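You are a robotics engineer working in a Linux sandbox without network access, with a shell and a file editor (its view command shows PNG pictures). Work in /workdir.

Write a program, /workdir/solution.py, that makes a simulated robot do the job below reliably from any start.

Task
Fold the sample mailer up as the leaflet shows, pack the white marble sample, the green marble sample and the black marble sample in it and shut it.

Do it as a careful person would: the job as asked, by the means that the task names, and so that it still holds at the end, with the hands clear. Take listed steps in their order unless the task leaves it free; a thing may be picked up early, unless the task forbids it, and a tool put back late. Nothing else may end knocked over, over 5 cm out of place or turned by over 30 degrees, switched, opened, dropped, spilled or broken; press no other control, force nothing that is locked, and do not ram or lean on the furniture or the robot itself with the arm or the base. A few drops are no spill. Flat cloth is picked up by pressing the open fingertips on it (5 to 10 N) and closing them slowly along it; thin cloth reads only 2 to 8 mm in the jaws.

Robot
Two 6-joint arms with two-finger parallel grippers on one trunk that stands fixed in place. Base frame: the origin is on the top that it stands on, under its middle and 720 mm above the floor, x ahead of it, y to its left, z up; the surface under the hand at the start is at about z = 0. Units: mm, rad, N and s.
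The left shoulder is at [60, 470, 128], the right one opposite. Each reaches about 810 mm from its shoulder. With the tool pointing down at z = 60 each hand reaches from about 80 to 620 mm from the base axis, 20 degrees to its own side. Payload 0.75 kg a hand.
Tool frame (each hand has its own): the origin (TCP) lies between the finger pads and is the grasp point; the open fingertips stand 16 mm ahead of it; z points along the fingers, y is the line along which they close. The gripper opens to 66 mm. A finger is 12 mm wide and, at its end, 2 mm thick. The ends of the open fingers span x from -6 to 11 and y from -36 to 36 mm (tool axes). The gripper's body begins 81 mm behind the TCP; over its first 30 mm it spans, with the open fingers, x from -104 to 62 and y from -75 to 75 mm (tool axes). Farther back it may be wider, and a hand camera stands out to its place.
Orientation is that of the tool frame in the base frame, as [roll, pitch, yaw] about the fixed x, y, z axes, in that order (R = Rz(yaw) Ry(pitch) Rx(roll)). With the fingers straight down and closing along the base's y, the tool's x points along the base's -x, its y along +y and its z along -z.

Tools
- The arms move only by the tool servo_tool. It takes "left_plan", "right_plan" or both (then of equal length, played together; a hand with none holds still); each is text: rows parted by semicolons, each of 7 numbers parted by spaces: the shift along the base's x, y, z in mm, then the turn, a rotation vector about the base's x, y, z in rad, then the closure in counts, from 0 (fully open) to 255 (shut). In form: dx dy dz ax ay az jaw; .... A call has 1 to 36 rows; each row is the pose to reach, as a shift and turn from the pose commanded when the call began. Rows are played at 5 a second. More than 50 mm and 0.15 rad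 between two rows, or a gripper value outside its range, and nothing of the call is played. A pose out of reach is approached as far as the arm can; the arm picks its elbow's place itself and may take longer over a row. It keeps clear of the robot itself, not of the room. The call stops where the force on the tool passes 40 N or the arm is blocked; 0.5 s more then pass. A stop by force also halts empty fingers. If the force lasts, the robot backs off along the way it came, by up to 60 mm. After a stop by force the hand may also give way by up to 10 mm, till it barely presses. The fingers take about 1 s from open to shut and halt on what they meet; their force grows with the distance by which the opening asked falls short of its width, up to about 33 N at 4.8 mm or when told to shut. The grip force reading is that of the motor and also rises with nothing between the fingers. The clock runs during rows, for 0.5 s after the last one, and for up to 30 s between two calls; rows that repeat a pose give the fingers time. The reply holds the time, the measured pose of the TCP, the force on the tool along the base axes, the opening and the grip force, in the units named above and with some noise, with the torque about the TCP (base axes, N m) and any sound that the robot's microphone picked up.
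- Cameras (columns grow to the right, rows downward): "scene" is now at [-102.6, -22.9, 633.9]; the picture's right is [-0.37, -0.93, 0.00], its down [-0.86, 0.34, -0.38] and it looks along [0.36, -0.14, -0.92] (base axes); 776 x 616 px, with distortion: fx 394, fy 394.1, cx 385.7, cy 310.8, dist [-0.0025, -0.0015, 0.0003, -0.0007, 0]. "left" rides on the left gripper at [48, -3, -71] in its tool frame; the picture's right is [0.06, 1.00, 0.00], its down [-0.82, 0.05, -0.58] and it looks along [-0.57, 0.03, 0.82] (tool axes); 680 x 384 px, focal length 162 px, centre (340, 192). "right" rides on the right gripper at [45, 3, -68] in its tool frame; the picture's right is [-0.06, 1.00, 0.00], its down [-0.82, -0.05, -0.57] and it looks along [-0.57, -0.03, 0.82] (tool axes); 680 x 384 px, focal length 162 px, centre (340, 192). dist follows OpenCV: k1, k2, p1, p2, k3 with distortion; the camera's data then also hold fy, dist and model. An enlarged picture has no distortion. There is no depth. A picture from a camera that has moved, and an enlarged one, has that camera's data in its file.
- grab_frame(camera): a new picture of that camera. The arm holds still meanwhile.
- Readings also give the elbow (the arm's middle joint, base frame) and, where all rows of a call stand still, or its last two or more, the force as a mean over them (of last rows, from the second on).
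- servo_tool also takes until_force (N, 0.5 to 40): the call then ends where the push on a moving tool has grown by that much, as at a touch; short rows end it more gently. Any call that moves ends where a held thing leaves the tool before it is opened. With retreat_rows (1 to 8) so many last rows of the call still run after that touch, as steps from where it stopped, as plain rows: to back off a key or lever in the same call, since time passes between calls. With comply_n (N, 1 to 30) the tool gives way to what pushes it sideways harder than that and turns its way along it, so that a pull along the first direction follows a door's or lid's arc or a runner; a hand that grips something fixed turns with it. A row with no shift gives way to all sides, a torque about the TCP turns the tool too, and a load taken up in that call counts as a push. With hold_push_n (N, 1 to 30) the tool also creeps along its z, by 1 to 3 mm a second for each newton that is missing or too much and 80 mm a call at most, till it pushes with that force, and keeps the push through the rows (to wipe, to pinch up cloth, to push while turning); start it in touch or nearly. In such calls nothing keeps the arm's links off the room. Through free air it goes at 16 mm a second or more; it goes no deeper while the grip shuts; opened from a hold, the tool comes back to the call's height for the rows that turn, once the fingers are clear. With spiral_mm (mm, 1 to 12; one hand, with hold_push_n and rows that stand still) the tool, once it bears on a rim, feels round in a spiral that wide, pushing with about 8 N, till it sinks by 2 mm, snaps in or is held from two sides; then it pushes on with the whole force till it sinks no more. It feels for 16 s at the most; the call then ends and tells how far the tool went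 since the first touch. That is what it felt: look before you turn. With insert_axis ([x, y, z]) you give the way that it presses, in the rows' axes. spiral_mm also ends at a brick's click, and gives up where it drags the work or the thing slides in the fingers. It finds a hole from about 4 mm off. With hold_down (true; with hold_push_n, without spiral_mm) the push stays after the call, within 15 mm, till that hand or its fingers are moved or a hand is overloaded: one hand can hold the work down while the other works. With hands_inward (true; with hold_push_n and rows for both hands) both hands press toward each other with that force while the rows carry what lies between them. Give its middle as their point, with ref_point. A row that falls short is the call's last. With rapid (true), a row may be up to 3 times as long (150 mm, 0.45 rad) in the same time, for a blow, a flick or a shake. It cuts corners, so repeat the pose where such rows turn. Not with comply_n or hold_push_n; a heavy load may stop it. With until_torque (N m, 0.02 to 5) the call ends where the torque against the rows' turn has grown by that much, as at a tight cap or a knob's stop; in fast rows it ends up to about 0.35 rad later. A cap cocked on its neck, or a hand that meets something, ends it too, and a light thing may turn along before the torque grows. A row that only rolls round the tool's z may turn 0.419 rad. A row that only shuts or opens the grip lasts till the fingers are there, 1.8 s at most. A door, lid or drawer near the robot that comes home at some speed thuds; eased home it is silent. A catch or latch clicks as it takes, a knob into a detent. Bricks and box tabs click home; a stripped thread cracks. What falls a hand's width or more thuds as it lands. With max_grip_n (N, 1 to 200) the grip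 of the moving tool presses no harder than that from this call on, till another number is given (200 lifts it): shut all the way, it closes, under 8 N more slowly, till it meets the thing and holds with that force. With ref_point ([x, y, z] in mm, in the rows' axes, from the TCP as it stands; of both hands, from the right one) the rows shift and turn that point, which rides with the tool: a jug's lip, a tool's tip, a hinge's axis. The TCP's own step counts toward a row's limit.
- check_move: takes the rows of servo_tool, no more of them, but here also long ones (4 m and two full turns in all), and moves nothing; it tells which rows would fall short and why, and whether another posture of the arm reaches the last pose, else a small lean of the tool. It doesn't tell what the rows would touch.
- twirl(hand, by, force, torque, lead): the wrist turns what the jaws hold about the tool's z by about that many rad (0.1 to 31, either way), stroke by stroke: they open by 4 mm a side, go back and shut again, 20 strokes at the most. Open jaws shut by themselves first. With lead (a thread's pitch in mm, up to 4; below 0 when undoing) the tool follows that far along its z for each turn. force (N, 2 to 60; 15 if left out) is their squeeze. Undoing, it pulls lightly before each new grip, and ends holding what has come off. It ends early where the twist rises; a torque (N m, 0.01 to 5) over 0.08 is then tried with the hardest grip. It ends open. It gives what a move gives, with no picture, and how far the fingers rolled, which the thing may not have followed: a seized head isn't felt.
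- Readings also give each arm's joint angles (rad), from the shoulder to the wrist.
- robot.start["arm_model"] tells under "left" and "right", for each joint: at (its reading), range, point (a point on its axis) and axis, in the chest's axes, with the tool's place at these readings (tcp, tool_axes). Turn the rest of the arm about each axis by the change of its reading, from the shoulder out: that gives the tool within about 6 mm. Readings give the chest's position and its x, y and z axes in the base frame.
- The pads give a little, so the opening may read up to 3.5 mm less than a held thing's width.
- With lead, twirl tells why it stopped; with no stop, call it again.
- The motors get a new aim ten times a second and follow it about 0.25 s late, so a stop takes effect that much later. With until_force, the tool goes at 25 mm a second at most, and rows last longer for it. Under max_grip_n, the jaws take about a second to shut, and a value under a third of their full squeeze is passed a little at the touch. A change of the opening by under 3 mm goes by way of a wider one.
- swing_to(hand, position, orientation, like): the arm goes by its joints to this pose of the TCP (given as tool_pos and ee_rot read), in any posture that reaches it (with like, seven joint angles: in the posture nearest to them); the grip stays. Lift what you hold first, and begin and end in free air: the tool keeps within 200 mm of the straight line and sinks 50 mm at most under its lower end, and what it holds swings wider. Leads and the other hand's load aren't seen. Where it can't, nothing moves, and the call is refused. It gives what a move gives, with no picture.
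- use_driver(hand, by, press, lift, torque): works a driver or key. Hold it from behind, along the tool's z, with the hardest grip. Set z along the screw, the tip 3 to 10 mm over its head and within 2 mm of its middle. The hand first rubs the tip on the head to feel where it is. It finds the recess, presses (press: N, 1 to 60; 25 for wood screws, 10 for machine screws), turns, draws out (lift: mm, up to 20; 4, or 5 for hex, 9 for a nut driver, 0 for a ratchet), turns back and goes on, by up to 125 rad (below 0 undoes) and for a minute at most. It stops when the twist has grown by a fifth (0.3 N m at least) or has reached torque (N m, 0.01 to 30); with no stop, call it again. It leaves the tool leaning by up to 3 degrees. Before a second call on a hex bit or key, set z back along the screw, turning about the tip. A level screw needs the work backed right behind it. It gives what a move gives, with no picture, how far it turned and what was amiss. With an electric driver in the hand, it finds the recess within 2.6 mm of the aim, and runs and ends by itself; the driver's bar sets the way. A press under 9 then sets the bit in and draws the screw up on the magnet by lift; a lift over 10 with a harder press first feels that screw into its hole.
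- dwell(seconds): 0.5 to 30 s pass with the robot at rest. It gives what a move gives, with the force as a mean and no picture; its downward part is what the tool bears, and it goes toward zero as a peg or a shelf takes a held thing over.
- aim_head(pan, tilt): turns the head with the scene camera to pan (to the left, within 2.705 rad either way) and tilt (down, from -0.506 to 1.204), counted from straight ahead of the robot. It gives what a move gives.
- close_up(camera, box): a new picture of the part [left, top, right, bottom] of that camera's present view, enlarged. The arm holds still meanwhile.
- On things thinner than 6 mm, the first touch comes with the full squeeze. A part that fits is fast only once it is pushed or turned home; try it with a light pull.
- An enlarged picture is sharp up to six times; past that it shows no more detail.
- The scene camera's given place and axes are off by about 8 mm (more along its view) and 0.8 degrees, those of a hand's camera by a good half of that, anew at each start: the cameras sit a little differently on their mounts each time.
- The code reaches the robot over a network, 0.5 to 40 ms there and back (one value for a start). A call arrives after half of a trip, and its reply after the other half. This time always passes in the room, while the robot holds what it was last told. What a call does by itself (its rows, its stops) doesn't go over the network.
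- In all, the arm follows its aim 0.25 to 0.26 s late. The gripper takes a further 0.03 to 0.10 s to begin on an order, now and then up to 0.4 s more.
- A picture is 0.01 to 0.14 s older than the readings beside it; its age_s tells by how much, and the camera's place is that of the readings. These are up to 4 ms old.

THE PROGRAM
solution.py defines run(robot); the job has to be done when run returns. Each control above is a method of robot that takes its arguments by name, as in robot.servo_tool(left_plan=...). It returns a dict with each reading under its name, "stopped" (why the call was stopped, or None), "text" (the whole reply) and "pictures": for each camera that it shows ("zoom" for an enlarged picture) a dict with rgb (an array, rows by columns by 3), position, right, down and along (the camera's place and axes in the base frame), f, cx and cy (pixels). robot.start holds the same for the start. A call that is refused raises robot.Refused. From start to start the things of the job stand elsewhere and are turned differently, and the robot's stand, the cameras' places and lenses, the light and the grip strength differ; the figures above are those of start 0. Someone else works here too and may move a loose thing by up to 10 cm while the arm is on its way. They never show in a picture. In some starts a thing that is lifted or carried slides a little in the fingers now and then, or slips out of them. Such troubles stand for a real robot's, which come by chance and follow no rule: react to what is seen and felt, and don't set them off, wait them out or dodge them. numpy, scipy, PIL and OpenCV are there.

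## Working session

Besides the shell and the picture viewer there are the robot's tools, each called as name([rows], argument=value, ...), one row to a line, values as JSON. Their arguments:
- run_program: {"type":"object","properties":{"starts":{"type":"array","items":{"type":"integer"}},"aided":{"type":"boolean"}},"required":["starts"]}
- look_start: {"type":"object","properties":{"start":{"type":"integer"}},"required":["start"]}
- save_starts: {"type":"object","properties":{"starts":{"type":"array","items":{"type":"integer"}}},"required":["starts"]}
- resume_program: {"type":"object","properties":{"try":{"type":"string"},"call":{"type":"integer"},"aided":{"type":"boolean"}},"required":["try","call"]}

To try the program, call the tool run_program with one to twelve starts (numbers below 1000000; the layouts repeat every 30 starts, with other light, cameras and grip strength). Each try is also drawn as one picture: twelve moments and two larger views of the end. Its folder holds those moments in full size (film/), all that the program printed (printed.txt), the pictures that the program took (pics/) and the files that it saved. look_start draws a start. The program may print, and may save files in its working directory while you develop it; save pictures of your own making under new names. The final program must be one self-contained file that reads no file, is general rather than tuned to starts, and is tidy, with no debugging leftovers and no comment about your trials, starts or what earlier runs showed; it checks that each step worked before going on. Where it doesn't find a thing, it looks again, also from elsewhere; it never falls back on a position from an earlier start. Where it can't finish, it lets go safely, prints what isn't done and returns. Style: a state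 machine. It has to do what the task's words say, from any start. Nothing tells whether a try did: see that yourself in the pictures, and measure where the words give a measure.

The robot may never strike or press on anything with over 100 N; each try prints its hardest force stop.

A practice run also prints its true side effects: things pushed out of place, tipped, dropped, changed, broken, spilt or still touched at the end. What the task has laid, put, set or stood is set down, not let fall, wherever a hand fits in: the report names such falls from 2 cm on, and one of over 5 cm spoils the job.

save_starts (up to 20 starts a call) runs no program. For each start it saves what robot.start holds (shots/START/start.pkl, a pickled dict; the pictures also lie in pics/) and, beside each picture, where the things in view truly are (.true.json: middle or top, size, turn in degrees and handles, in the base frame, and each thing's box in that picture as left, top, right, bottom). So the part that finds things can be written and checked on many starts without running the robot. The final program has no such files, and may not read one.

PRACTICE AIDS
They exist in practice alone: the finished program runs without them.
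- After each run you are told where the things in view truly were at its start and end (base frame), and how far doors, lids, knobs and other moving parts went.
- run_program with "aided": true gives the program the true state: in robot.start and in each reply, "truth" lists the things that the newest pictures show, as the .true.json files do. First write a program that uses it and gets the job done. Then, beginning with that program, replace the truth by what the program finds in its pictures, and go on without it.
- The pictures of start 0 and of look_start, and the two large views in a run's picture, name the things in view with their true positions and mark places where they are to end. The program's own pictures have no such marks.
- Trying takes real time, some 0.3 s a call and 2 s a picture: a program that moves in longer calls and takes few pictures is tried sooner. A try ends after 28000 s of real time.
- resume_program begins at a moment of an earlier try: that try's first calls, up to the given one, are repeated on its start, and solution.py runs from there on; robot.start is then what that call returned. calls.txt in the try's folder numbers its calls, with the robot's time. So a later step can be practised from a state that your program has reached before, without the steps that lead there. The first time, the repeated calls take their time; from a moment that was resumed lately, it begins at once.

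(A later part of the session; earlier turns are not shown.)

```bash
cd /workdir; cat src/a_base.py
```

```text
"""Fold the sample mailer, pack the three marble samples in it and shut it.

Units are mm, N and, unless a name says otherwise, degrees. The mailer's frame has its origin under the
middle of the base panel, with u toward the lid, v to the left and z up.
"""
import re

import cv2
import numpy as np
from scipy.spatial.transform import Rotation

HANDS = ('left', 'right')
SIDE = {'left': 1, 'right': -1}
OTHER = {'left': 'right', 'right': 'left'}
UP, DOWN = np.array([0., 0., 1.]), np.diag([-1., 1., -1.])
OPEN, SHUT = 66., 0.
TIP_AHEAD, WRIST_BEHIND = 16., 216.
SLIDING_FRICTION = .55


class Failed(Exception):
    """A step did not work."""


# ---------------------------------------------------------------- geometry

def vec(*values):
    return np.array(values, float)


def turn(rotvec):
    return cv2.Rodrigues(np.asarray(rotvec, float))[0]


def turn_of(matrix):
    return Rotation.from_matrix(matrix).as_rotvec()


def rot_x(angle):
    return turn([np.radians(angle), 0, 0])


def rot_y(angle):
    return turn([0, np.radians(angle), 0])


def rot_z(angle):
    return turn([0, 0, np.radians(angle)])


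def cos(angle):
    return np.cos(np.radians(angle))


def sin(angle):
    return np.sin(np.radians(angle))


def wrap(angle, period=360):
    return (angle + period / 2) % period - period / 2


def norm(vector):
    return float(np.linalg.norm(vector))


def leaning(lean, toward, roll=0):
    """Tool axes whose fingers point down and, by `lean`, toward the heading `toward`.

    With no roll the fingers close in the plane of the lean.
    """
    return rot_z(toward) @ rot_y(-lean) @ rot_z(roll + 90) @ DOWN


class Frame:
    """A place on the table."""

    def __init__(self, x=0., y=0., yaw=0.):
        self.x, self.y, self.yaw = x, y, yaw
        self.origin, self.axes = vec(x, y, 0), rot_z(yaw)

    def world(self, points):
        return np.asarray(points, float) @ self.axes.T + self.origin

    def local(self, points):
        return (np.asarray(points, float) - self.origin) @ self.axes

    def moved(self, step):
        return Frame(self.x + step[0], self.y + step[1], self.yaw + step[2])

    def step_to(self, goal):
        return vec(goal.x - self.x, goal.y - self.y, wrap(goal.yaw - self.yaw))

    def near(self, goal, distance, angle=180):
        step = self.step_to(goal)
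        return norm(step[:2]) <= distance and abs(step[2]) <= angle


# ---------------------------------------------------------------- arms

class Pose:
    """Where the point between the fingertips is to be, the opening, and the force it is to put forth."""

    def __init__(self, at=None, axes=None, gap=None, push=(0, 0, 0)):
        self.at = None if at is None else np.array(at, float)
        self.axes, self.gap, self.push = axes, gap, np.array(push, float)

    def after(self, last, frame):
        return Pose(last.at if self.at is None else frame.world(self.at),
                    last.axes if self.axes is None else frame.axes @ self.axes,
                    last.gap if self.gap is None else self.gap, frame.axes @ self.push)

    def toward(self, goal, share):
        return Pose(self.at + share * (goal.at - self.at),
                    turn(share * turn_of(goal.axes @ self.axes.T)) @ self.axes,
                    self.gap + share * (goal.gap - self.gap), self.push + share * (goal.push - self.push))


class Arm:
    """An arm's kinematics, its calibration and what it was last told."""
    JOINTS = [0, 1, 3, 4, 5, 6]
    STIFFNESS = vec(72, 200, 130, 40, 110, 10)

    def __init__(self, hand, start):
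        model, chest = start['arm_model'][hand], vec(0, 0, 128)
        self.hand = hand
        self.zero = np.array(model['at'])[self.JOINTS]
        self.range = np.array(model['range'])[self.JOINTS]
        self.points = np.array(model['point'])[self.JOINTS] + chest
        self.shafts = np.array(model['axis'])[self.JOINTS]
        self.shafts /= np.linalg.norm(self.shafts, axis=1)[:, None]
        self.tcp = np.array(model['tcp']) + chest
        self.tool = Rotation.from_matrix(np.array(model['tool_axes']).T).as_matrix()
        self.joint_error, self.shift, self.mount = np.zeros(6), np.zeros(3), np.zeros(6)
        self.heading = np.zeros(6)
        self.read(start)
        self.rebase(self.gap)

    def read(self, reply):
        key = self.hand + '_'
        self.read_at = vec(*reply[key + 'tool_pos'])
        self.read_axes = Rotation.from_euler('xyz', reply[key + 'ee_rot']).as_matrix()
        self.joints = np.array(reply[key + 'joint angles'])[self.JOINTS]
        self.force, self.torque = vec(*reply[key + 'contact_force']), vec(*reply[key + 'ft_torque'])
        self.gap = reply[key + 'finger_gap']
        self.correct()

    def correct(self):
        """Work out where the fingertips truly are."""
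        at, axes, _ = self.forward(self.joints)
        true_at, true_axes, _ = self.forward(self.joints + self.joint_error)
        self.axes = true_axes @ axes.T @ self.read_axes
        self.at = self.read_at + true_at - at + self.shift + TIP_AHEAD * self.axes[:, 2]

    def adopt(self, shift):
        """Take the fingertips to be so far from where they were thought to be."""
        self.shift = self.shift + shift
        self.goal = Pose(self.goal.at + shift, self.goal.axes, self.goal.gap)
        self.correct()

    def rebase(self, gap):
        """Take the measured pose as the commanded one, as the robot does after a stop."""
        self.told = self.read_at, self.read_axes
        self.goal = Pose(self.at, self.axes, gap)
        self.bias = np.zeros(6)
        self.unsure = True

    def forward(self, joints):
        axes, offset, points, shafts = np.eye(3), np.zeros(3), [], []
        for point, shaft, angle in zip(self.points, self.shafts, joints - self.zero):
            points.append(axes @ point + offset)
            shafts.append(axes @ shaft)
            step = turn(shaft * angle)
            offset = axes @ (point - step @ point) + offset
            axes = axes @ step
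        at, shafts = axes @ self.tcp + offset, np.array(shafts)
        return at, axes @ self.tool, np.vstack([np.cross(shafts, at - np.array(points)).T, shafts.T])

    def inverse(self, at, axes, joints):
        joints = np.array(joints)
        for _ in range(40):
            now, now_axes, jacobian = self.forward(joints)
            miss = np.r_[at - now, 200 * cv2.Rodrigues(axes @ now_axes.T)[0].ravel()]
            jacobian[3:] *= 200
            step = np.linalg.solve(jacobian.T @ jacobian + 10 * np.eye(6), jacobian.T @ miss)
            size = np.abs(step).max()
            joints += step * min(1, .3 / max(size, 1e-9))
            if size < 2e-5:
                break
        return joints

    def joints_for(self, pose, near):
        """The joint readings at which the fingertips are truly at the pose."""
        at = pose.at - TIP_AHEAD * pose.axes[:, 2] - self.shift
        return self.inverse(at, pose.axes, near + self.joint_error) - self.joint_error

    def lag(self, joints, heading, push):
        """How far the joints stay behind their aim from weight, friction and a push at the tips."""
        _, axes, jacobian = self.forward(joints)
        lever = -(jacobian[2] + np.cross(jacobian[3:].T, -130 * axes[:, 2])[:, 2])
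        rising = vec(-4, .024 * lever[1] - 5.2, 2, .1 * lever[3] - 4, .1 * lever[4] - 2.6, -5)
        falling = vec(4, .086 * lever[1] - 6.9, .029 * lever[2] + 8.8, .1 * lever[3] + 4, .1 * lever[4] + 3, 5)
        torque = jacobian[:3].T @ push + jacobian[3:].T @ np.cross(TIP_AHEAD * axes[:, 2], push)
        return ((rising + falling + heading * (rising - falling)) / 2 - torque / self.STIFFNESS) * 1e-3

    def aims(self, poses):
        """The poses to command so that the fingertips pass through the given ones."""
        joints = rest = self.inverse(self.read_at, self.read_axes, self.joints)
        aims = []
        for pose in poses:
            joints = self.joints_for(pose, joints)
            moving = np.abs(joints - rest) > .0012
            self.heading = np.where(moving, np.sign(joints - rest), self.heading)
            rest = np.where(moving, joints, rest)
            aims.append(self.forward(joints - self.lag(joints, self.heading, pose.push) + self.bias)[:2])
        return aims

    def posture(self, pose):
        """The joint readings for a pose, with the wrist bent down and no joint wound past half a turn."""
        wrist = pose.at - WRIST_BEHIND * pose.axes[:, 2] - self.shift
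        reach = wrist - self.points[0]
        joints = vec(np.arctan2(reach[1], reach[0]) * self.shafts[0, 2], 0, 1.5, 0, 0, 0)
        for _ in range(15):
            at, axes, jacobian = self.forward(joints)
            lever = (TIP_AHEAD - WRIST_BEHIND) * axes[:, 2]
            slopes = jacobian[:3, :3] + np.cross(jacobian[3:, :3].T, lever).T
            joints[:3] += np.clip(np.linalg.lstsq(slopes, wrist - at - lever, rcond=1e-2)[0], -.25, .25)
        basis = np.c_[jacobian[3:, 3:5], np.cross(*jacobian[3:, 3:5].T)]
        joints[3:] = Rotation.from_matrix(basis.T @ pose.axes @ axes.T @ basis).as_euler('XYX')
        return joints - self.joint_error

    def miss(self):
        """How far each joint is from its goal."""
        now = self.inverse(self.read_at, self.read_axes, self.joints)
        return self.joints_for(self.goal, now) - now

    def reckon_told(self):
        """In free air, recover the commanded pose from the measured one."""
        now = self.inverse(self.read_at, self.read_axes, self.joints)
        self.told = self.forward(now - self.lag(now, self.heading, np.zeros(3)))[:2]
        self.unsure = False

    def after_stop(self):
        """Recover the commanded pose from the measured one and the load on the joints."""
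        now = self.inverse(self.read_at, self.read_axes, self.joints)
        self.told = self.forward(now - self.lag(now, np.zeros(6), -self.force))[:2]
        self.bias, self.unsure = np.zeros(6), True


class Body:
    """The robot's two arms, moved in the calibrated frame. A move that is stopped raises Failed."""
    MAX_ROWS = 28

    def __init__(self, robot):
        self.robot = robot
        self.arms = {hand: Arm(hand, robot.start) for hand in HANDS}
        self.heard = ''

    def call(self, control, **arguments):
        try:
            reply = getattr(self.robot, control)(**arguments)
        except self.robot.Refused as refusal:
            raise Failed('the robot refused %s: %s' % (control, refusal))
        if 'left_tool_pos' in reply:
            for arm in self.arms.values():
                arm.read(reply)
        self.heard += str(reply.get('heard') or '')
        return reply

    def picture(self, camera):
        return self.call('grab_frame', camera=camera)['pictures'][camera]

    def wait(self, seconds):
        self.call('dwell', seconds=seconds)

    def swing(self, hand, pose):
        """Go by the joints through free air; this also fixes the commanded pose."""
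        arm = self.arms[hand]
        gap, tcp = arm.goal.gap, pose.at - TIP_AHEAD * pose.axes[:, 2]
        reply = self.call('swing_to', hand=hand, position=list(tcp), like=list(np.insert(arm.posture(pose), 2, 0)),
                          orientation=list(Rotation.from_matrix(pose.axes).as_euler('xyz')))
        arm.rebase(gap)
        if reply['stopped']:
            raise Failed('the %s arm was stopped on its way' % hand)
        arm.told, arm.goal, arm.unsure = (tcp, pose.axes), Pose(pose.at, pose.axes, gap), False

    def move(self, frame=Frame(), step=35, turn_step=5.5, linger=0, squeeze=None, **paths):
        """Take one hand or both through poses given in the frame, and linger for so many rows at the last."""
        paths = {hand: path if isinstance(path, list) else [path] for hand, path in paths.items()}
        rows = {hand: [] for hand in paths}
        last = {hand: self.arms[hand].goal for hand in paths}
        for poses in zip(*paths.values()):
            goals = {hand: pose.after(last[hand], frame) for hand, pose in zip(paths, poses)}
            count = max(max(norm(goal.at - last[hand].at) / step,
                            np.degrees(norm(turn_of(goal.axes @ last[hand].axes.T))) / turn_step,
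                            norm(goal.push - last[hand].push) / 5) for hand, goal in goals.items())
            count = max(1, int(np.ceil(count - 1e-6)))
            for hand, goal in goals.items():
                rows[hand] += [last[hand].toward(goal, (k + 1) / count) for k in range(count)]
            last = goals
        rows = {hand: poses + [poses[-1]] * linger for hand, poses in rows.items()}
        for k in range(0, len(next(iter(rows.values()))), self.MAX_ROWS):
            self.play({hand: poses[k:k + self.MAX_ROWS] for hand, poses in rows.items()},
                      {'max_grip_n': squeeze} if squeeze else {})

    def play(self, rows, options, restarts=3):
        """Play rows of poses in one call. If the call ends because the fingers lost touch, play the rest anew."""
        aims = {hand: [self.arms[hand].told] + self.arms[hand].aims(poses) for hand, poses in rows.items()}
        plans, sources = {hand + '_plan': [] for hand in rows}, []
        for k in range(len(next(iter(rows.values())))):
            steps = {hand: (aim[k + 1][0] - aim[k][0], turn_of(aim[k + 1][1] @ aim[k][1].T))
                     for hand, aim in aims.items()}
            parts = 1 + int(max(max(norm(shift) / 48, norm(twist) / .14) for shift, twist in steps.values()))
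            sources += [k] * parts
            for hand, (shift, twist) in steps.items():
                (at, axes), (from_at, from_axes) = aims[hand][0], aims[hand][k]
                jaw = round(255 * np.clip(1 - rows[hand][k].gap / OPEN, 0, 1))
                for share in np.arange(1, parts + 1) / parts:
                    row = *(from_at + share * shift - at), *turn_of(turn(share * twist) @ from_axes @ axes.T)
                    plans[hand + '_plan'].append(' '.join('%.4f' % x for x in row) + ' %d' % jaw)
        reply = self.call('servo_tool', **{key: '; '.join(plan) for key, plan in plans.items()}, **options)
        for hand, poses in rows.items():
            self.arms[hand].told, self.arms[hand].goal = aims[hand][-1], poses[-1]
        trouble = reply['stopped']
        for hand, arm in self.arms.items():
            short = hand + ' hand out of reach' in reply['text']
            if reply['stopped'] or short:
                arm.after_stop()
            if short and norm(arm.at - arm.goal.at) > 15:
                trouble = trouble or 'the %s hand fell short' % hand
        if not trouble:
            return
        row = re.search(r'stopped in row (\d+)', reply['text'])
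        if 'left the tool' in reply['text'] and row and restarts:
            rest = {hand: poses[sources[min(int(row[1]), len(sources)) - 1]:] for hand, poses in rows.items()}
            count = len(next(iter(rest.values())))
            rest = {hand: rest.get(hand, [arm.goal] * count) for hand, arm in self.arms.items()}
            return self.play(rest, options, restarts - 1)
        for arm in self.arms.values():
            arm.goal = Pose(arm.at, arm.axes, SHUT if arm.goal.gap < 1 and arm.gap < 40 else arm.gap)
        raise Failed('a hand was stopped: %s' % trouble)

    def route(self, hand, frame, pose, height):
        """The way to a pose over the given height, with the wrist's joints turning evenly."""
        arm = self.arms[hand]
        goal = pose.after(arm.goal, frame)
        ends = [Pose((*end.at[:2], max(end.at[2], height)), end.axes) for end in (arm.goal, goal)]
        first, last = arm.joints_for(ends[0], arm.joints), arm.posture(ends[1])
        way = [Pose(ends[0].at)]
        for share in np.linspace(0, 1, 7)[1:]:
            axes = arm.forward(first + share * (last - first) + arm.joint_error)[1]
            way.append(Pose(ends[0].at + share * (ends[1].at - ends[0].at), axes, goal.gap))
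        return way + [Pose(goal.at, goal.axes)]

    def travel(self, frame=Frame(), height=0, exact=True, **poses):
        """Take one hand or both through free air to poses given in the frame."""
        self.move(step=45, turn_step=7, **{hand: self.route(hand, frame, pose, height) for hand, pose in poses.items()})
        if exact:
            self.settle(*poses)

    def settle(self, *hands, within=1.2):
        """In free air, take out what the joints' friction has left of the way."""
        for attempt in range(3):
            off = [hand for hand in hands if norm(self.arms[hand].at - self.arms[hand].goal.at) > within]
            for hand in hands:
                arm = self.arms[hand]
                if arm.unsure or (hand in off and norm(arm.at - arm.goal.at) > 4):
                    arm.reckon_told()
                    arm.bias = np.zeros(6)
                elif hand in off and attempt:
                    arm.bias += np.clip(.7 * arm.miss(), -.015, .015)
            if not off:
                break
            self.move(**{hand: Pose() for hand in off})
        for hand in hands:
            self.arms[hand].bias = np.zeros(6)

    def touch_down(self, *hands):
        """Sink until the fingertips, or what they hold, bear on something."""
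        sinking = [self.arms[hand] for hand in hands]
        for _ in range(18):
            heights = {arm: arm.at[2] for arm in sinking}
            self.move(**{arm.hand: Pose(arm.goal.at - 2.5 * UP) for arm in sinking})
            for arm, height in heights.items():
                if arm.force[2] > np.interp(height - arm.at[2], (1, 2.5), (5, 16)):
                    arm.goal = Pose((*arm.goal.at[:2], arm.at[2]), arm.goal.axes, arm.goal.gap)
                    sinking.remove(arm)
            if not sinking:
                return
        raise Failed('the fingers met nothing to bear on')

    def press(self, hand, force):
        """Press down where the fingertips are."""
        arm = self.arms[hand]
        self.move(linger=1, **{hand: Pose((*arm.goal.at[:2], arm.at[2]), push=-force * UP)})

    def rub(self, force, **goals):
        """Slide to poses while pressing down, at whatever height the fingertips have met the table."""
        paths = {}
        for hand, goal in goals.items():
            arm = self.arms[hand]
            way = vec(*(goal.at - arm.goal.at)[:2], 0)
            push = force * (SLIDING_FRICTION * way / max(norm(way), 3) - UP)
            paths[hand] = [Pose(vec(*arm.goal.at[:2], arm.at[2]) + share * way, axes, push=push)
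                           for share, axes in ((.2, None), (1, goal.axes))]
        self.move(step=12, **paths)

    def lift(self, height, *hands):
        """Stop pressing and rise by so much."""
        self.move(**{hand: [Pose(), Pose(self.arms[hand].goal.at + height * UP)] for hand in hands})

    def draw_back(self, hand, distance):
        """Retreat along the fingers."""
        goal = self.arms[hand].goal
        self.move(**{hand: Pose(goal.at - distance * goal.axes[:, 2])})
```

```bash
cd /workdir; cat src/c_cameras.py src/d_seeing.py src/e_room.py | head -480
```

```text
# ---------------------------------------------------------------- pictures

class View:
    """A picture with the lens and the place of its camera."""

    def __init__(self, picture, at=None, axes=None):
        self.picture, self.rgb = picture, picture['rgb']
        self.at = vec(*picture['position']) if at is None else at
        if axes is None:
            axes = Rotation.from_matrix(np.array([picture['right'], picture['down'], picture['along']]).T).as_matrix()
        self.axes = axes
        self.focal = vec(picture['f'], picture.get('fy', picture['f']))
        self.centre = vec(picture['cx'], picture['cy'])

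    def pixels(self, points):
        seen = (np.asarray(points, float) - self.at) @ self.axes
        flat = seen[..., :2] / np.maximum(seen[..., 2:], 1e-3)
        if self.picture.get('dist') is not None:
            k1, k2, p1, p2, k3 = self.picture['dist']
            a, b, r = flat[..., :1], flat[..., 1:], np.minimum((flat ** 2).sum(-1, keepdims=True), 2.5)
            flat = flat * (1 + k1 * r + k2 * r ** 2 + k3 * r ** 3) + np.concatenate(
                [2 * p1 * a * b + p2 * (r + 2 * a * a), p1 * (r + 2 * b * b) + 2 * p2 * a * b], -1)
        return flat * self.focal + self.centre

    def inside(self, pixels, margin=3):
        return ((pixels > margin) & (pixels < vec(*self.rgb.shape[1::-1]) - margin)).all(-1)

    def moved(self, step):
        """The same picture from a camera shifted (mm) and turned (mrad) by the step."""
        return View(self.picture, self.at + step[:3], turn(step[3:] * 1e-3) @ self.axes)

    def carried(self, old, new):
        """The same picture from a camera that stands to the new frame as this one does to the old."""
        return View(self.picture, new.world(old.local(self.at)), new.axes @ old.axes.T @ self.axes)


def sample(image, pixels):
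    """The image's values at the pixels."""
    pixels = np.asarray(pixels, np.float32)
    grid = pixels.reshape(-1, pixels.shape[-2], 2) - .5
    values = cv2.remap(image, grid[..., 0], grid[..., 1], cv2.INTER_LINEAR, borderMode=cv2.BORDER_REPLICATE)
    return values.reshape(pixels.shape[:-1] + image.shape[2:])


def cardness(rgb):
    """High on the card, lower on the wooden table."""
    colours = rgb.astype(np.float32)
    return cv2.GaussianBlur(1.3 * colours[..., 1] - colours[..., 2], (0, 0), .7)


def edge_normals(view, points, normals, tangents):
    """Where edge points lie in the picture, with the edges' directions and outward normals there."""
    pixels = view.pixels(points)
    along = view.pixels(points + .5 * tangents) - pixels
    along /= np.linalg.norm(along, axis=1)[:, None] + 1e-9
    across = np.c_[along[:, 1], -along[:, 0]]
    across *= np.sign(((view.pixels(points + .5 * normals) - pixels) * across).sum(1) + 1e-12)[:, None]
    return pixels, along, across


def peaks(response, offsets, reach):
    """For each row, the offset and the height of the strongest response near the middle."""
    best = np.clip((response * np.exp(-.5 * (offsets / (.9 * reach)) ** 2)).argmax(1), 1, len(offsets) - 2)
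    before, top, after = (response[np.arange(len(best)), best + k] for k in (-1, 0, 1))
    fine = np.clip(.5 * (before - after) / np.minimum(before - 2 * top + after, -1e-6), -1, 1)
    return offsets[best] + .5 * fine, top


def place_camera(view, blank, reaches=(22, 12, 6, 3, 2, 2)):
    """Fit a camera's place to the flat blank's edges. Returns the view and how many edge points agree."""
    points, normals = blank.world(FLAT_EDGES[0]), FLAT_EDGES[1] @ blank.axes.T
    image = cardness(view.rgb)
    bright = view.rgb.max(-1)
    hidden = cv2.dilate((bright < .42 * np.percentile(bright, 90)).astype(np.uint8), np.ones((5, 5))).astype(np.float32)
    for reach in reaches:
        pixels, along, across = edge_normals(view, points, normals, np.cross(normals, [0, 0, 1.]))
        offsets = np.arange(-reach - 1, reach + 1.01, .5)
        line = pixels[:, None] + offsets[:, None] * across[:, None]
        profile = sum(sample(image, line + k * along[:, None]) for k in (-1, 0, 1)) / 3
        offset, height = peaks(profile[:, :-4] - profile[:, 4:], offsets[2:-2], reach)
        found = pixels + offset[:, None] * across
        good = (view.inside(pixels) & ((points - view.at) @ view.axes[:, 2] > 20) & (height > 5)
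                & (sample(hidden, found) < .01))
        if good.sum() < 20:
            return view, 0
        for k in range(6):
            now = view.pixels(points[good])
            miss = ((found[good] - now) * across[good]).sum(1)
            slopes = np.stack([((view.moved(.01 * unit).pixels(points[good]) - now) * across[good]).sum(1) / .01
                               for unit in np.eye(6)], 1)
            scale = max(.35, reach / 4 * .75 ** k)
            weighted = slopes.T / (1 + (miss / scale) ** 2) ** (2 if k else 1)
            view = view.moved(np.linalg.solve(weighted @ slopes + 1e-3 * scale ** 2 * np.eye(6), weighted @ miss))
    return view, int((np.abs(miss) < .7).sum())


def level_camera(view, blank, reaches):
    """Fit height and tilt of the camera, and the blank's place, taking the camera's x, y and heading as given."""
    fitted, agree = place_camera(view, blank, reaches)
    yaw = np.degrees(turn_of(view.axes @ fitted.axes.T)[2])
    old, new = Frame(*fitted.at[:2]), Frame(*view.at[:2], yaw)
    return fitted.carried(old, new), Frame(*new.world(old.local(blank.origin))[:2], blank.yaw + yaw), agree


def hand_view(arm, picture):
    """A hand camera's picture at the camera's calibrated place."""
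    given = View(picture)
    at, axes = (given.at - arm.read_at) @ arm.read_axes, arm.read_axes.T @ given.axes
    return View(picture, arm.at + arm.axes @ (at + arm.mount[:3] - vec(0, 0, TIP_AHEAD)),
                arm.axes @ turn(arm.mount[3:]) @ axes)


def sighting(arm, given, fitted):
    """The linear equations that one located picture gives for joint errors, arm shift and camera mount."""
    at, axes, jacobian = arm.forward(arm.joints)
    jacobian[:3] += np.cross(jacobian[3:].T, given.at - at).T
    zero = np.zeros((3, 3))
    slopes = np.hstack([jacobian, np.vstack([np.eye(3), zero]), np.block([[axes, zero], [zero, axes]])])
    weights = vec(1, 1, 1, 200, 200, 200)
    return slopes * weights[:, None], np.r_[fitted.at - given.at, turn_of(fitted.axes @ given.axes.T)] * weights


def calibrate(arm, sightings):
    """Solve the sightings for the arm's errors. Returns the typical miss in mm."""
    slopes, seen = (np.concatenate(part) for part in zip(*sightings))
    spread = vec(.02, .02, .02, .03, .03, .03, 10, 10, 1.5, 3, 3, 3, .006, .006, .006)
    weights = np.ones(len(seen))
    for _ in range(6):
        weighted = slopes.T * weights
        errors = np.linalg.solve(weighted @ slopes + np.diag(.5 / spread ** 2), weighted @ seen)
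        miss = seen - slopes @ errors
        weights = 1 / (1 + (miss / 1.2) ** 2)
    arm.joint_error, arm.shift, arm.mount = errors[:6], errors[6:9], errors[9:]
    arm.correct()
    return 1.48 * float(np.median(np.abs(miss)))


# ---------------------------------------------------------------- finding things

def on_table(eye, points):
    """Where the lines from the eye through the points meet the table."""
    return eye[:2] + (points[..., :2] - eye[:2]) * eye[2] / (eye[2] - points[..., 2:])


class Chart:
    """A picture laid out on the table's plane, with x along its rows and y down its columns."""

    def __init__(self, view, low, high, scale, wood=None):
        self.eye, self.low, self.scale = view.at, vec(*low), scale
        x, y = np.meshgrid(*(np.arange(a, b, scale) for a, b in zip(low, high)))
        self.places = np.dstack([x, y, 0 * x])
        pixels = view.pixels(self.places)
        self.seen = view.inside(pixels, 1) & ((self.places - view.at) @ view.axes[:, 2] > 10)
        self.rgb = sample(view.rgb.astype(np.float32), pixels)
        red, green, blue = cv2.split(cv2.GaussianBlur(np.log(self.rgb + 4), (0, 0), .8))
        tints = np.dstack([red - blue, green - (red + blue) / 2, red])
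        self.wood = self.wood_among(tints[self.seen]) if wood is None else wood
        self.warmth, self.greenness, self.light = np.moveaxis(tints - self.wood, 2, 0).astype(np.float32)

    @staticmethod
    def wood_among(tints):
        """The commonest warm tint."""
        warm = tints[tints[:, 0] > np.percentile(tints[:, 0], 90) - .25]
        wood = np.median(warm[warm[:, 1] < np.median(warm[:, 1])], 0)
        for _ in range(4):
            wood = np.median(warm[(np.abs(warm - wood)[:, :2] < (.09, .035)).all(1)], 0)
        return wood

    def greyness(self):
        """From -1 on wood and card to 1 on grey, black, white or green things."""
        return np.clip((-self.warmth - .15) / .07 + np.maximum(-self.light - .5, 0) / .12, -1, 1) * self.seen

    def card(self):
        """From -1 on wood and on white things to 1 on card; 0 where the robot or a dark thing hides the table."""
        card = np.clip((.35 * self.warmth + self.greenness - .052) / .03, -1, 1)
        grey = np.clip(self.greyness(), 0, 1)
        return (card * (1 - grey) - grey * (self.light > .15)).astype(np.float32) * self.seen

    def cells(self, points):
        """Where the points show in the chart."""
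        return (on_table(self.eye, points) - self.low) / self.scale

    def cover(self, solids):
        """The part of the chart that convex solids cover."""
        mask = np.zeros(self.seen.shape, np.uint8)
        for corners in solids:
            cv2.fillConvexPoly(mask, cv2.convexHull(np.round(16 * self.cells(corners)).astype(np.int32)), 1, shift=4)
        return mask

    def total(self, evidence, solids):
        """The evidence summed over what the solids cover, in square millimetres."""
        mask = self.cover(solids)
        return cv2.mean(evidence, mask)[0] * cv2.countNonZero(mask) * self.scale ** 2

    def sweep(self, evidence, solids, about):
        """For each cell, the evidence summed over what the solids would cover if `about` were moved there."""
        mask = self.cover(solids)
        anchor = np.round(self.cells(about)).astype(int)
        left, top, width, height = cv2.boundingRect(np.vstack([cv2.findNonZero(mask)[:, 0], anchor]).astype(np.int32))
        return self.scale ** 2 * cv2.filter2D(evidence, -1, mask[top:top + height, left:left + width].astype(np.float32),
                                              anchor=(int(anchor[0] - left), int(anchor[1] - top)),
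                                              borderType=cv2.BORDER_CONSTANT)


def climb(score, spread, rounds):
    """The step from zero at which the score is highest, found by an evolution strategy."""
    random = np.random.default_rng(0)
    step, scatter = np.zeros(len(spread)), np.diag(np.square(spread, dtype=float))
    for _ in range(rounds):
        tries = random.multivariate_normal(np.zeros(len(step)), scatter, 14)
        tries = np.vstack([tries, -tries])
        best = tries[np.argsort([-score(step + each) for each in tries])[:7]]
        step, scatter = step + best.mean(0), .68 * scatter + .32 * best.T @ best / len(best)
    return step


def search_mailer(chart, mailer, yaws):
    """The mailer, folded as it is, at the place in the whole chart that it fits best."""
    evidence, middle = chart.card(), chart.places.mean((0, 1))
    best = -np.inf, None
    for yaw in yaws:
        sums = chart.sweep(evidence, Mailer(Frame(*middle[:2], yaw), mailer.angles).solids(), middle)
        cell = np.unravel_index(sums.argmax(), sums.shape)
        best = max(best, (sums[cell], Frame(*chart.places[cell][:2], yaw)), key=lambda found: found[0])
    return Mailer(best[1], mailer.angles)


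def fit_mailer(chart, mailer, creases, spread=3.):
    """Fit the mailer's place and its creases, each named with the angles between which it may stand.

    Returns the mailer and the area of it that lies where the chart shows bare table.
    """
    evidence, names = chart.card(), list(creases)

    def score(step):
        return chart.total(evidence, mailer.changed(names, step).solids()) - 1.5 * np.abs(step[3:]).sum()

    for rounds in (10, 26):
        for k, (name, (low, high)) in enumerate(creases.items()):
            steps = np.outer(np.r_[0, np.arange(low, high + 1, 4) - mailer.angles[name]], np.eye(3 + len(names))[3 + k])
            mailer = mailer.changed(names, max(steps, key=score))
        mailer = mailer.changed(names, climb(score, [spread, spread, spread / 3] + [2.5] * len(names), rounds))
        spread = 1.5
    bare = (cv2.GaussianBlur(evidence, (0, 0), 1.5) < -.5) & (chart.greyness() < 0) & (chart.cover(mailer.solids()) > 0)
    return mailer, cv2.countNonZero(cv2.erode(bare.astype(np.uint8), np.ones((3, 3)))) * chart.scale ** 2


def colour_of(chart, frame):
    """Which of the three samples lies at the frame."""
    mask = chart.cover([frame.world(SAMPLE * (.92, .85, 1))]) > 0
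    if np.percentile(chart.greenness[mask], 65) > .085:
        return 'green'
    return 'white' if np.percentile(chart.light[mask], 30) > -.25 else 'black'


def find_samples(chart, count=8):
    """The things in the chart that have a sample's outline, best first, each as (fit, colour, frame).

    The fit is 1 for a grey outline with clear table all round it, and 0 where the two look alike.
    """
    evidence, middle = chart.greyness() + ~chart.seen * np.float32(.5), chart.places.mean((0, 1))
    halo = SAMPLE * (42 / 35, 24.5 / 17.5, 1)

    def contrast(measure, frame):
        inner, outer = (measure([frame.world(solid)]) for solid in (SAMPLE, halo))
        area, whole = (chart.cover([frame.world(solid)]).sum() * chart.scale ** 2 + 1e-6 for solid in (SAMPLE, halo))
        return (inner / area - (outer - inner) / (whole - area + 1e-6)) / 2

    def fit(frame):
        return contrast(lambda solids: chart.total(evidence, solids), frame)

    yaws = np.arange(0, 180, 12)
    fits = np.array([contrast(lambda solids: chart.sweep(evidence, solids, middle), Frame(*middle[:2], yaw))
                     for yaw in yaws])
    best, found = fits.max(0), []
    for _ in range(count):
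        cell = np.unravel_index(best.argmax(), best.shape)
        if best[cell] < .35:
            break
        best[np.linalg.norm(chart.places - chart.places[cell], axis=2) < 38] = 0
        frame = Frame(*chart.places[cell][:2], yaws[fits[:, cell[0], cell[1]].argmax()])
        frame = frame.moved(climb(lambda step: fit(frame.moved(step)), [3, 3, 5], 14))
        found.append((fit(frame), colour_of(chart, frame), frame))
    return sorted(found, key=lambda each: -each[0])


class Eyes:
    """The cameras, with what has been learnt about the scene camera's mount."""
    PANS, TILT = (0, -.35, .35), 1.1
    TABLE = (-200, -640), (620, 440)

    def __init__(self, body):
        self.body, self.shift, self.twist = body, np.zeros(3), np.eye(3)
        self.view = self.wood = self.pan = None

    def scene_view(self, picture):
        given = View(picture)
        return View(picture, given.at + given.axes @ self.shift, given.axes @ self.twist)

    def overview(self, pan=0):
        """A chart of the whole table."""
        if pan != self.pan:
            self.body.call('aim_head', pan=pan, tilt=self.TILT)
        self.pan, self.view = pan, self.scene_view(self.body.picture('scene'))
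        chart = Chart(self.view, *self.TABLE, 4)
        self.wood = chart.wood
        return chart

    def close_view(self, points, pan=0):
        """An enlarged picture of the part of the scene in which the points lie."""
        if pan != self.pan:
            self.overview(pan)
        size, pixels = vec(*self.view.rgb.shape[1::-1]) - 1, self.view.pixels(points)
        half = size * min(.5, (np.ptp(pixels, axis=0) / size).max() / 2 + .015)
        middle = np.clip((pixels.min(0) + pixels.max(0)) / 2, half, size - half)
        reply = self.body.call('close_up', camera='scene', box=[int(x) for x in (*(middle - half), *(middle + half))])
        return self.scene_view(reply['pictures']['zoom'])

    def close_chart(self, points, scale, pan=0):
        view = self.close_view(points, pan)
        flat = on_table(view.at, points)
        return Chart(view, flat.min(0) - 10, flat.max(0) + 10, scale, self.wood)

    def hand_chart(self, hand, points, scale):
        view = hand_view(self.body.arms[hand], self.body.picture(hand))
        flat = on_table(view.at, points)
        return Chart(view, flat.min(0), flat.max(0), scale)

    def level(self, blank):
        """Learn the scene camera's height and tilt from the flat blank. Returns the blank's place."""
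        view = self.close_view(blank.world(slab(1.1 * OUTLINE, CARD)))
        fitted, blank, agree = level_camera(view, blank, (22, 12, 6, 3, 2, 2))
        if agree < 120:
            raise Failed('the edges of the blank are not to be seen')
        given = View(view.picture)
        self.shift, self.twist = (fitted.at - given.at) @ given.axes, given.axes.T @ fitted.axes
        self.view = self.scene_view(self.view.picture)
        return blank

    def samples(self, colours):
        """Where the samples of these colours lie. Those not seen at once are sought with the head turned."""
        found = {}
        for pan in self.PANS:
            for fit, colour, frame in find_samples(self.close_chart(block(-70, 590, -300, 380), 2, pan), 10):
                if fit > .74 and colour in colours:
                    found.setdefault(colour, frame)
            if len(found) == len(colours):
                return found
        raise Failed('the %s sample is not to be seen' % ' and the '.join(set(colours) - set(found)))


# ---------------------------------------------------------------- room on the table

POLE, MOUNT = 30., 190.
HAND_CORNERS = np.array([(x, y, -97) for x in (-30, 30) for y in (-75, -35, 0, 35, 75)]
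                        + [(x, y, -100) for x in (-104, -70, 62) for y in (-25, 25)] + [(0, 0, -WRIST_BEHIND)], float)
GRIPS = np.array([(u, side * v, 0) for side in (1, -1) for u, v in (
    (0, 182), (0, 117), (-30, 55), (30, 55), (40, 0), (85, 60), (-85, 60), (150, 50), (195, 50), (178, 100),
    (250, 40), (85, 112), (-85, 112))], float)


def lattice(low_u, high_u, low_v, high_v):
    return [(u, v, 0) for u in np.linspace(low_u, high_u, 2 + (high_u - low_u) // 25)
            for v in np.linspace(low_v, high_v, 2 + (high_v - low_v) // 25)]


BLANK_RIM = slab(rim(OUTLINE, 20, 5)[0], 0)[::2]
ROOM_FOR_WALLS = np.vstack([BLANK_RIM, lattice(280, 420, 0, 60)])
ROOM_FOR_SIDES = np.array(lattice(-60, 60, -215, 215) + lattice(-60, 0, 215, 350) + lattice(60, 160, -200, 130))


class Room:
    """How far each place on the table is from the things that have no part in the job."""

    def __init__(self, chart, solids, arms):
        self.low, self.scale = chart.low, chart.scale
        own = cv2.dilate(chart.cover(solids), np.ones((9, 9))) > 0
        for arm in arms.values():
            own |= np.linalg.norm(chart.places[..., :2] - arm.points[0][:2], axis=2) < MOUNT
        x, y = chart.places[..., 0], chart.places[..., 1]
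        own |= (x < -25) | (y < -480) | (x < 70) & (y < 170)
        taken = ((chart.greyness() > 0) | (chart.card() > 0) | ~chart.seen) & ~own
        taken = cv2.morphologyEx(taken.astype(np.uint8), cv2.MORPH_OPEN, np.ones((3, 3)))
        taken = cv2.morphologyEx(taken, cv2.MORPH_CLOSE, np.ones((5, 5)))
        outside, inside = (cv2.distanceTransform(mask, cv2.DIST_L2, 5) for mask in (1 - taken, taken))
        self.distance = (outside - inside) * chart.scale

    def clearance(self, points):
        cells = np.round((points[..., :2] - self.low) / self.scale).astype(int)
        cells = np.clip(cells, 0, np.array(self.distance.shape[::-1]) - 1)
        return self.distance[cells[..., 1], cells[..., 0]]

    def crowding(self, points, margin=12):
        """By how much the points come nearer to other things than the margin."""
        return max(0., margin - float(self.clearance(points).min()))

    def place_for(self, points, wish, shifts):
        """The place near the wished one at which the points are clear of other things."""
        steps = [vec(x, y, yaw) for x in shifts[0] for y in shifts[1] for yaw in shifts[2]]
        return wish.moved(min(steps, key=lambda step: 8 * self.crowding(wish.moved(step).world(points))
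                              + norm(step * (1, 1, 3))))

    def parking(self):
        """Three free places for the samples, side by side and left of where the mailer is folded."""
        spots = [Frame(x, 266, 90) for x in (-2, 58, 118)]
        return [self.place_for(SAMPLE * (1, 1.6, 0), spot, ([0], range(-16, 25, 8), [0])) for spot in spots]

    def middle(self, others):
        """A free place between the arms, away from the other places given."""
        spots = [Frame(x, y) for x in range(200, 301, 25) for y in range(-10, 91, 25)]
        return max(spots, key=lambda spot: min(110, self.clearance(spot.origin),
                                               *(norm(spot.origin - other.origin) for other in others))
                   - .1 * norm(spot.origin - (230, 40, 0)))

    def strain(self, arm, pose):
        """0 for a pose that the arm takes with ease; more near its joints' ends, the robot's pole or other things."""
        joints = arm.posture(pose)
        at, axes, _ = arm.forward(joints + arm.joint_error)
        miss = norm(at + arm.shift + TIP_AHEAD * axes[:, 2] - pose.at)
        spare = min((joints - arm.range[:, 0]).min(), (arm.range[:, 1] - joints).min())
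        stretch = norm((pose.at - WRIST_BEHIND * pose.axes[:, 2] - arm.points[0])[:2])
        corners = pose.at + HAND_CORNERS @ pose.axes.T
        from_pole = np.linalg.norm(corners[:, :2], axis=1).min() - POLE
        return (10 * max(0, miss - 2) + 150 * max(0, .3 - spare) + max(0, stretch - 550) + max(0, 35 - from_pole)
                + .25 * self.crowding(corners, 0))

    def way_for_blank(self, arms, start, goal):
        """The next place to slide the blank to: the goal, or one from which it gets there past other things."""
        def cost(stops):
            legs = list(zip(stops, stops[1:]))
            if not all(grips_for(arms, *leg) for leg in legs):
                return np.inf
            swept = np.array([frame.world(BLANK_RIM) for leg in legs for frame in between(*leg, 8)[1:]])
            turned_alone = sum(abs(a.step_to(b)[2]) for a, b in legs if len(grips_for(arms, a, b)) < 2)
            return 10 * self.crowding(swept) + 5 * turned_alone + sum(60 + norm(a.step_to(b) * (1, 1, 2)) for a, b in legs)

        ways = [[start, goal]] + [[start, Frame(x, y, start.yaw + share * start.step_to(goal)[2]), goal]
                                  for x in range(60, 261, 40) for y in range(-170, 1, 40) for share in (0, .35, .7)
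                                  if not start.near(Frame(x, y), 35) or share]
        return min(ways, key=cost)[1]


def between(start, goal, steps):
    return [start.moved(share * start.step_to(goal)) for share in np.linspace(0, 1, steps + 1)]


def grips_for(arms, start, goal):
    """Where on the flat blank each hand should press to slide it: two hands if they can, else the right one."""
    ways = np.array([frame.world(GRIPS) for frame in between(start, goal, 4)])[..., :2]
    usable = {}
    for hand, arm in arms.items():
        shoulder = arm.points[0][:2]
        reach = np.linalg.norm(ways - shoulder, axis=-1)
        nearest = np.clip((shoulder - ways) @ shoulder / reach ** 2, 0, 1)[..., None] * (ways - shoulder) + shoulder
        usable[hand] = np.flatnonzero(((reach > 230) & (reach < 570) & (np.linalg.norm(nearest, axis=-1) > 105)
                                       & (np.linalg.norm(ways, axis=-1) > 135) & (ways[..., 0] > -30)).all(0))
    lefts, rights = (ways[..., 1][:, usable[hand]] for hand in HANDS)
    apart = (lefts[:, :, None] - rights[:, None, :]).min(0)
    if (apart > 190).any():
        left, right = np.unravel_index(np.where(apart > 190, np.abs(apart - 260), np.inf).argmin(), apart.shape)
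        return {'left': GRIPS[usable['left'][left]], 'right': GRIPS[usable['right'][right]]}
    central = [grip for grip in GRIPS[usable['right']] if norm(grip - (40, 0, 0)) < 130]
    return {'right': min(central, key=lambda grip: norm(grip - (40, 0, 0)))} if central else {}
```

```bash
cd /workdir; cat dev/dbg2.py; for s in 61 68 72; do dev/L 058_start$s 0 9999 150 | grep -n -i "front\|FAILED" | head -14; done
```

```text
# ---- dev only
import pickle, json, time, os, sys, glob, traceback
np.set_printoptions(precision=1, suppress=True, linewidth=220)
_log = open('log.txt', 'a')
Body.n = 0; Body.truth = None; Body.t = 0
def log(*a): print('#%d t%.0f' % (Body.n, Body.t), *a, file=_log, flush=True)
def where():
    f = sys._getframe(2); out = []
    while f:
        if isinstance(f.f_locals.get('self'), Job) and f.f_code.co_name not in ('move', 'travel', 'run', '<lambda>', 'go_home'): out.append('%s:%d' % (f.f_code.co_name, f.f_lineno))
        f = f.f_back
    return '<'.join(out)
_call = Body.call; _seen = {}
_trace = open('trace.txt', 'a')
def _c(s, control, **k):
    r = _call(s, control, **k); Body.n += 1; Body.t = r.get('time_s', Body.t)
    if r.get('truth'):
        Body.truth = r['truth']
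        for t in Body.truth:
            if 'mailer' in t['name'] or 'marble' in t['name']: continue
            c = vec(*t['centre']); L = _seen.setdefault(t['name'], []); k = [i for i, o in enumerate(L) if norm(o - c) < 45]
            if not k: L.append(c)
            elif norm(L[k[0]] - c) > 1.5: log('MOVED', t['name'], L[k[0]], c); L[k[0]] = c
    if control in ('servo_tool', 'swing_to', 'dwell'):
        odd = [l for l in r['text'].split('\n') if not l.startswith(('time_s', 'left_', 'right_', 'left joints', 'right joints', 'chest', 'head', 'stops so far'))]
        if odd: log('!!', where(), ' | '.join(odd)[:230])
    else:
        print('#%d t%.0f %s %s' % (Body.n, Body.t, where(), control), file=_trace, flush=True)
    return r
Body.call = _c
_play = Body.play
def _p(s, rows, *a):
    try: _play(s, rows, *a)
    finally:
        F = Job.it.mailer.frame if Job.it.mailer else Frame()
        print('#%d t%.0f %s' % (Body.n, Body.t, where()), *['| %s %s e%s F%s g%.1f' % (h[0], F.local(x.goal.at), (x.at - x.goal.at) @ F.axes, (x.force @ F.axes).round(), x.gap) for h, x in s.arms.items() if h in rows], file=_trace, flush=True)
Body.play = _p
def short(name): return ''.join(w[0] for w in name.split())
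def true_angles():
    return {''.join(w[0] for w in t['name'].split()[2:]): t['now'] for t in Body.truth or [] if 'now' in t and 'mailer' in t['name']}
def true_box():
    M = [t for t in Body.truth or [] if t['name'] == 'sample mailer']
    return Frame(*M[0]['centre'][:2], M[0]['yaw'] + 90) if M else None
def fr(f): return '(%.1f %.1f %.1f)' % (f.x, f.y, wrap(f.yaw)) if f else '-'
def true_samples():
    M = true_box(); return [(fr(Frame(*t['centre'][:2], t['yaw'])), t['centre'][2], t.get('tilt'), M and tuple(M.local(t['centre'])[:2].round())) for t in Body.truth or [] if t['name'] == 'marble sample']
def tell_truth():
    if Body.truth: log('     true', fr(true_box()), ' '.join('%s=%.0f' % kv for kv in sorted(true_angles().items()) if abs(kv[1]) > .5))
_fit = fit_mailer
def fit_mailer(chart, mailer, creases, *a):
    m, bare = _fit(chart, mailer, creases, *a)
    log('  look', fr(m.frame), 'bare %.0f' % bare, ' '.join('%s=%.0f' % (short(k), m.angles[k]) for k in creases)); tell_truth()
    return m, bare
_find = find_samples
def find_samples(chart, *a):
    r = _find(chart, *a); log('  samples', *['%s %.2f %s' % (c, f, fr(p)) for f, c, p in r if f > .55])
    if Body.truth: log('     true', *[x[0] for x in true_samples()])
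    return r
_cal = calibrate
def calibrate(arm, S):
    m = _cal(arm, S)
    if len(S) >= 6: log('  cal', arm.hand, len(S), 'miss %.2f' % m, arm.joint_error * 1e3, arm.shift)
    return m
_finit = Failed.__init__
def _fi(s, *a): _finit(s, *a); log('FAILED', where(), *a)
Failed.__init__ = _fi
KINDS = ('Job', 'Body', 'Arm', 'Pose', 'Frame', 'View', 'Mailer', 'Room', 'Eyes')
def _plain(o):
    if type(o).__name__ in KINDS: return ('@', type(o).__name__, _plain({k: v for k, v in o.__dict__.items() if k not in ('robot', 'states') and not (type(o).__name__ == 'Eyes' and k == 'body') and not (type(o).__name__ == 'Job' and k == 'arms')}))
    if isinstance(o, dict): return {k: _plain(v) for k, v in o.items()}
    if isinstance(o, list): return [_plain(v) for v in o]
    if isinstance(o, tuple): return tuple(_plain(v) for v in o)
    return o
def _rich(o):
    if isinstance(o, tuple) and len(o) == 3 and isinstance(o[0], str) and o[0] == '@':
        x = object.__new__(globals()[o[1]]); x.__dict__.update(_rich(o[2])); return x
    if isinstance(o, dict): return {k: _rich(v) for k, v in o.items()}
    if isinstance(o, list): return [_rich(v) for v in o]
    if isinstance(o, tuple): return tuple(_rich(v) for v in o)
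    return o
def snap(job, half=125, at=(20, 0, 40)):
    b = job.body; u, v = job.eyes.view.pixels(job.mailer.frame.world(at)); hh = half * 616 / 776
    u = min(max(u, half), 775 - half); v = min(max(v, hh), 615 - hh)
    p = b.call('close_up', camera='scene', box=[int(u - half), int(v - hh), int(u + half), int(v + hh)])['pictures']['zoom']
    cv2.imwrite('z%03d.png' % Body.n, p['rgb'][:, :, ::-1]); tell_truth()
RESUME = None; STOP = None; SNAPS = []; WATCH = {}
_move = Job.move
def _m(s, **k):
    _move(s, **k); name = sys._getframe(1).f_code.co_name
    if name in WATCH:
        A = {}
        for cam in WATCH[name][0]:
            if cam == 'zoom':
                u, v = s.eyes.view.pixels(s.mailer.frame.world((10, 0, 40))); p = s.body.call('close_up', camera='scene', box=[int(u - 110), int(v - 87), int(u + 110), int(v + 87)])['pictures']['zoom']
            else: p = s.body.picture(cam)
            A.update(true_angles())
        log('   w', name, sys._getframe(1).f_lineno, ' '.join('%s=%.0f' % (n, A[n]) for n in WATCH[name][1].split() if n in A), *['| %s F%s g%.1f' % (h[0], (x.force @ s.mailer.frame.axes).round(), x.gap) for h, x in s.arms.items() if h in k])
Job.move = _m
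_wait = Body.wait
def _w(s, t):
    _wait(s, t)
    if 'wait' in WATCH:
        A = {}
        for cam in HANDS: s.picture(cam); A.update(true_angles())
        log('   wait', where(), ' '.join('%s=%.0f' % kv for kv in A.items() if abs(kv[1]) > 20))
Body.wait = _w
def _wrap(job, state):
    def entered():
        if state.__name__ == STOP: raise StopIteration
        log('STATE', state.__name__, 'cpu %.0f' % time.process_time())
        pickle.dump((state.__name__, _plain(job)), open('mark_%d.pkl' % Body.n, 'wb'))
        return state()
    entered.__name__ = state.__name__
    return entered
def _snapped(name):
    f = getattr(Job, name)
    def g(s, *a, **k):
        r = f(s, *a, **k); log('  after', name); snap(s); return r
    setattr(Job, name, g)
def run(robot):
    for name in SNAPS: _snapped(name)
    if RESUME:
        folder = glob.glob('/workdir/runs/%s*' % RESUME[0])[0]; Body.n = RESUME[1]
        name, old = pickle.load(open(folder + '/mark_%d.pkl' % Body.n, 'rb')); old = _rich(old)
        class R: start = pickle.load(open('/workdir/shots/29/start.pkl', 'rb'))
        job = Job(R); job.__dict__.update(old.__dict__); job.body.robot = robot; job.eyes.body = job.body; job.arms = job.body.arms
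        job.states = job.states[[s[0].__name__ for s in job.states].index(name):]
    else: job = Job(robot)
    Job.it = job
    job.states = [(_wrap(job, s[0]), *s[1:]) for s in job.states]
    try: job.run()
    except StopIteration: pass
    except Exception: log(traceback.format_exc()); raise
    log('END', 'cpu %.0f' % time.process_time()); tell_truth(); log(true_samples())
28:#69 t94 FAILED pick:1305<park:1346<clear_table:1377 the fingers missed the green sample
72:#233 t342 STATE front_wall cpu 26
75:#257 t387 STATE front_wall cpu 27
78:#281 t431 STATE front_wall cpu 28
81:#306 t476 STATE front_wall cpu 30
84:#333 t523 STATE front_wall cpu 31
87:#358 t568 STATE front_wall cpu 32
90:#384 t614 STATE front_wall cpu 34
14:#19 t25 FAILED check_hold:1311<set_down:1317<park:1353<clear_table:1377 the sample slipped out of the fingers
23:#37 t50 FAILED check_hold:1311<set_down:1315<park:1353<clear_table:1377 the sample slipped out of the fingers
79:#223 t328 STATE front_wall cpu 28
82:#246 t370 STATE front_wall cpu 30
85:#265 t410 STATE front_wall cpu 31
88:#286 t451 STATE front_wall cpu 32
91:#310 t495 STATE front_wall cpu 34
94:#332 t537 STATE front_wall cpu 35
97:#355 t579 STATE front_wall cpu 36
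100:#374 t612 !! front_wall:1423 stopped in row 10 (left hand): force at 40 N 
57:#198 t279 STATE front_wall cpu 19
60:#221 t322 STATE front_wall cpu 21
63:#240 t362 STATE front_wall cpu 22
66:#260 t402 STATE front_wall cpu 23
69:#280 t442 STATE front_wall cpu 24
72:#304 t486 STATE front_wall cpu 26
75:#327 t529 STATE front_wall cpu 27
```

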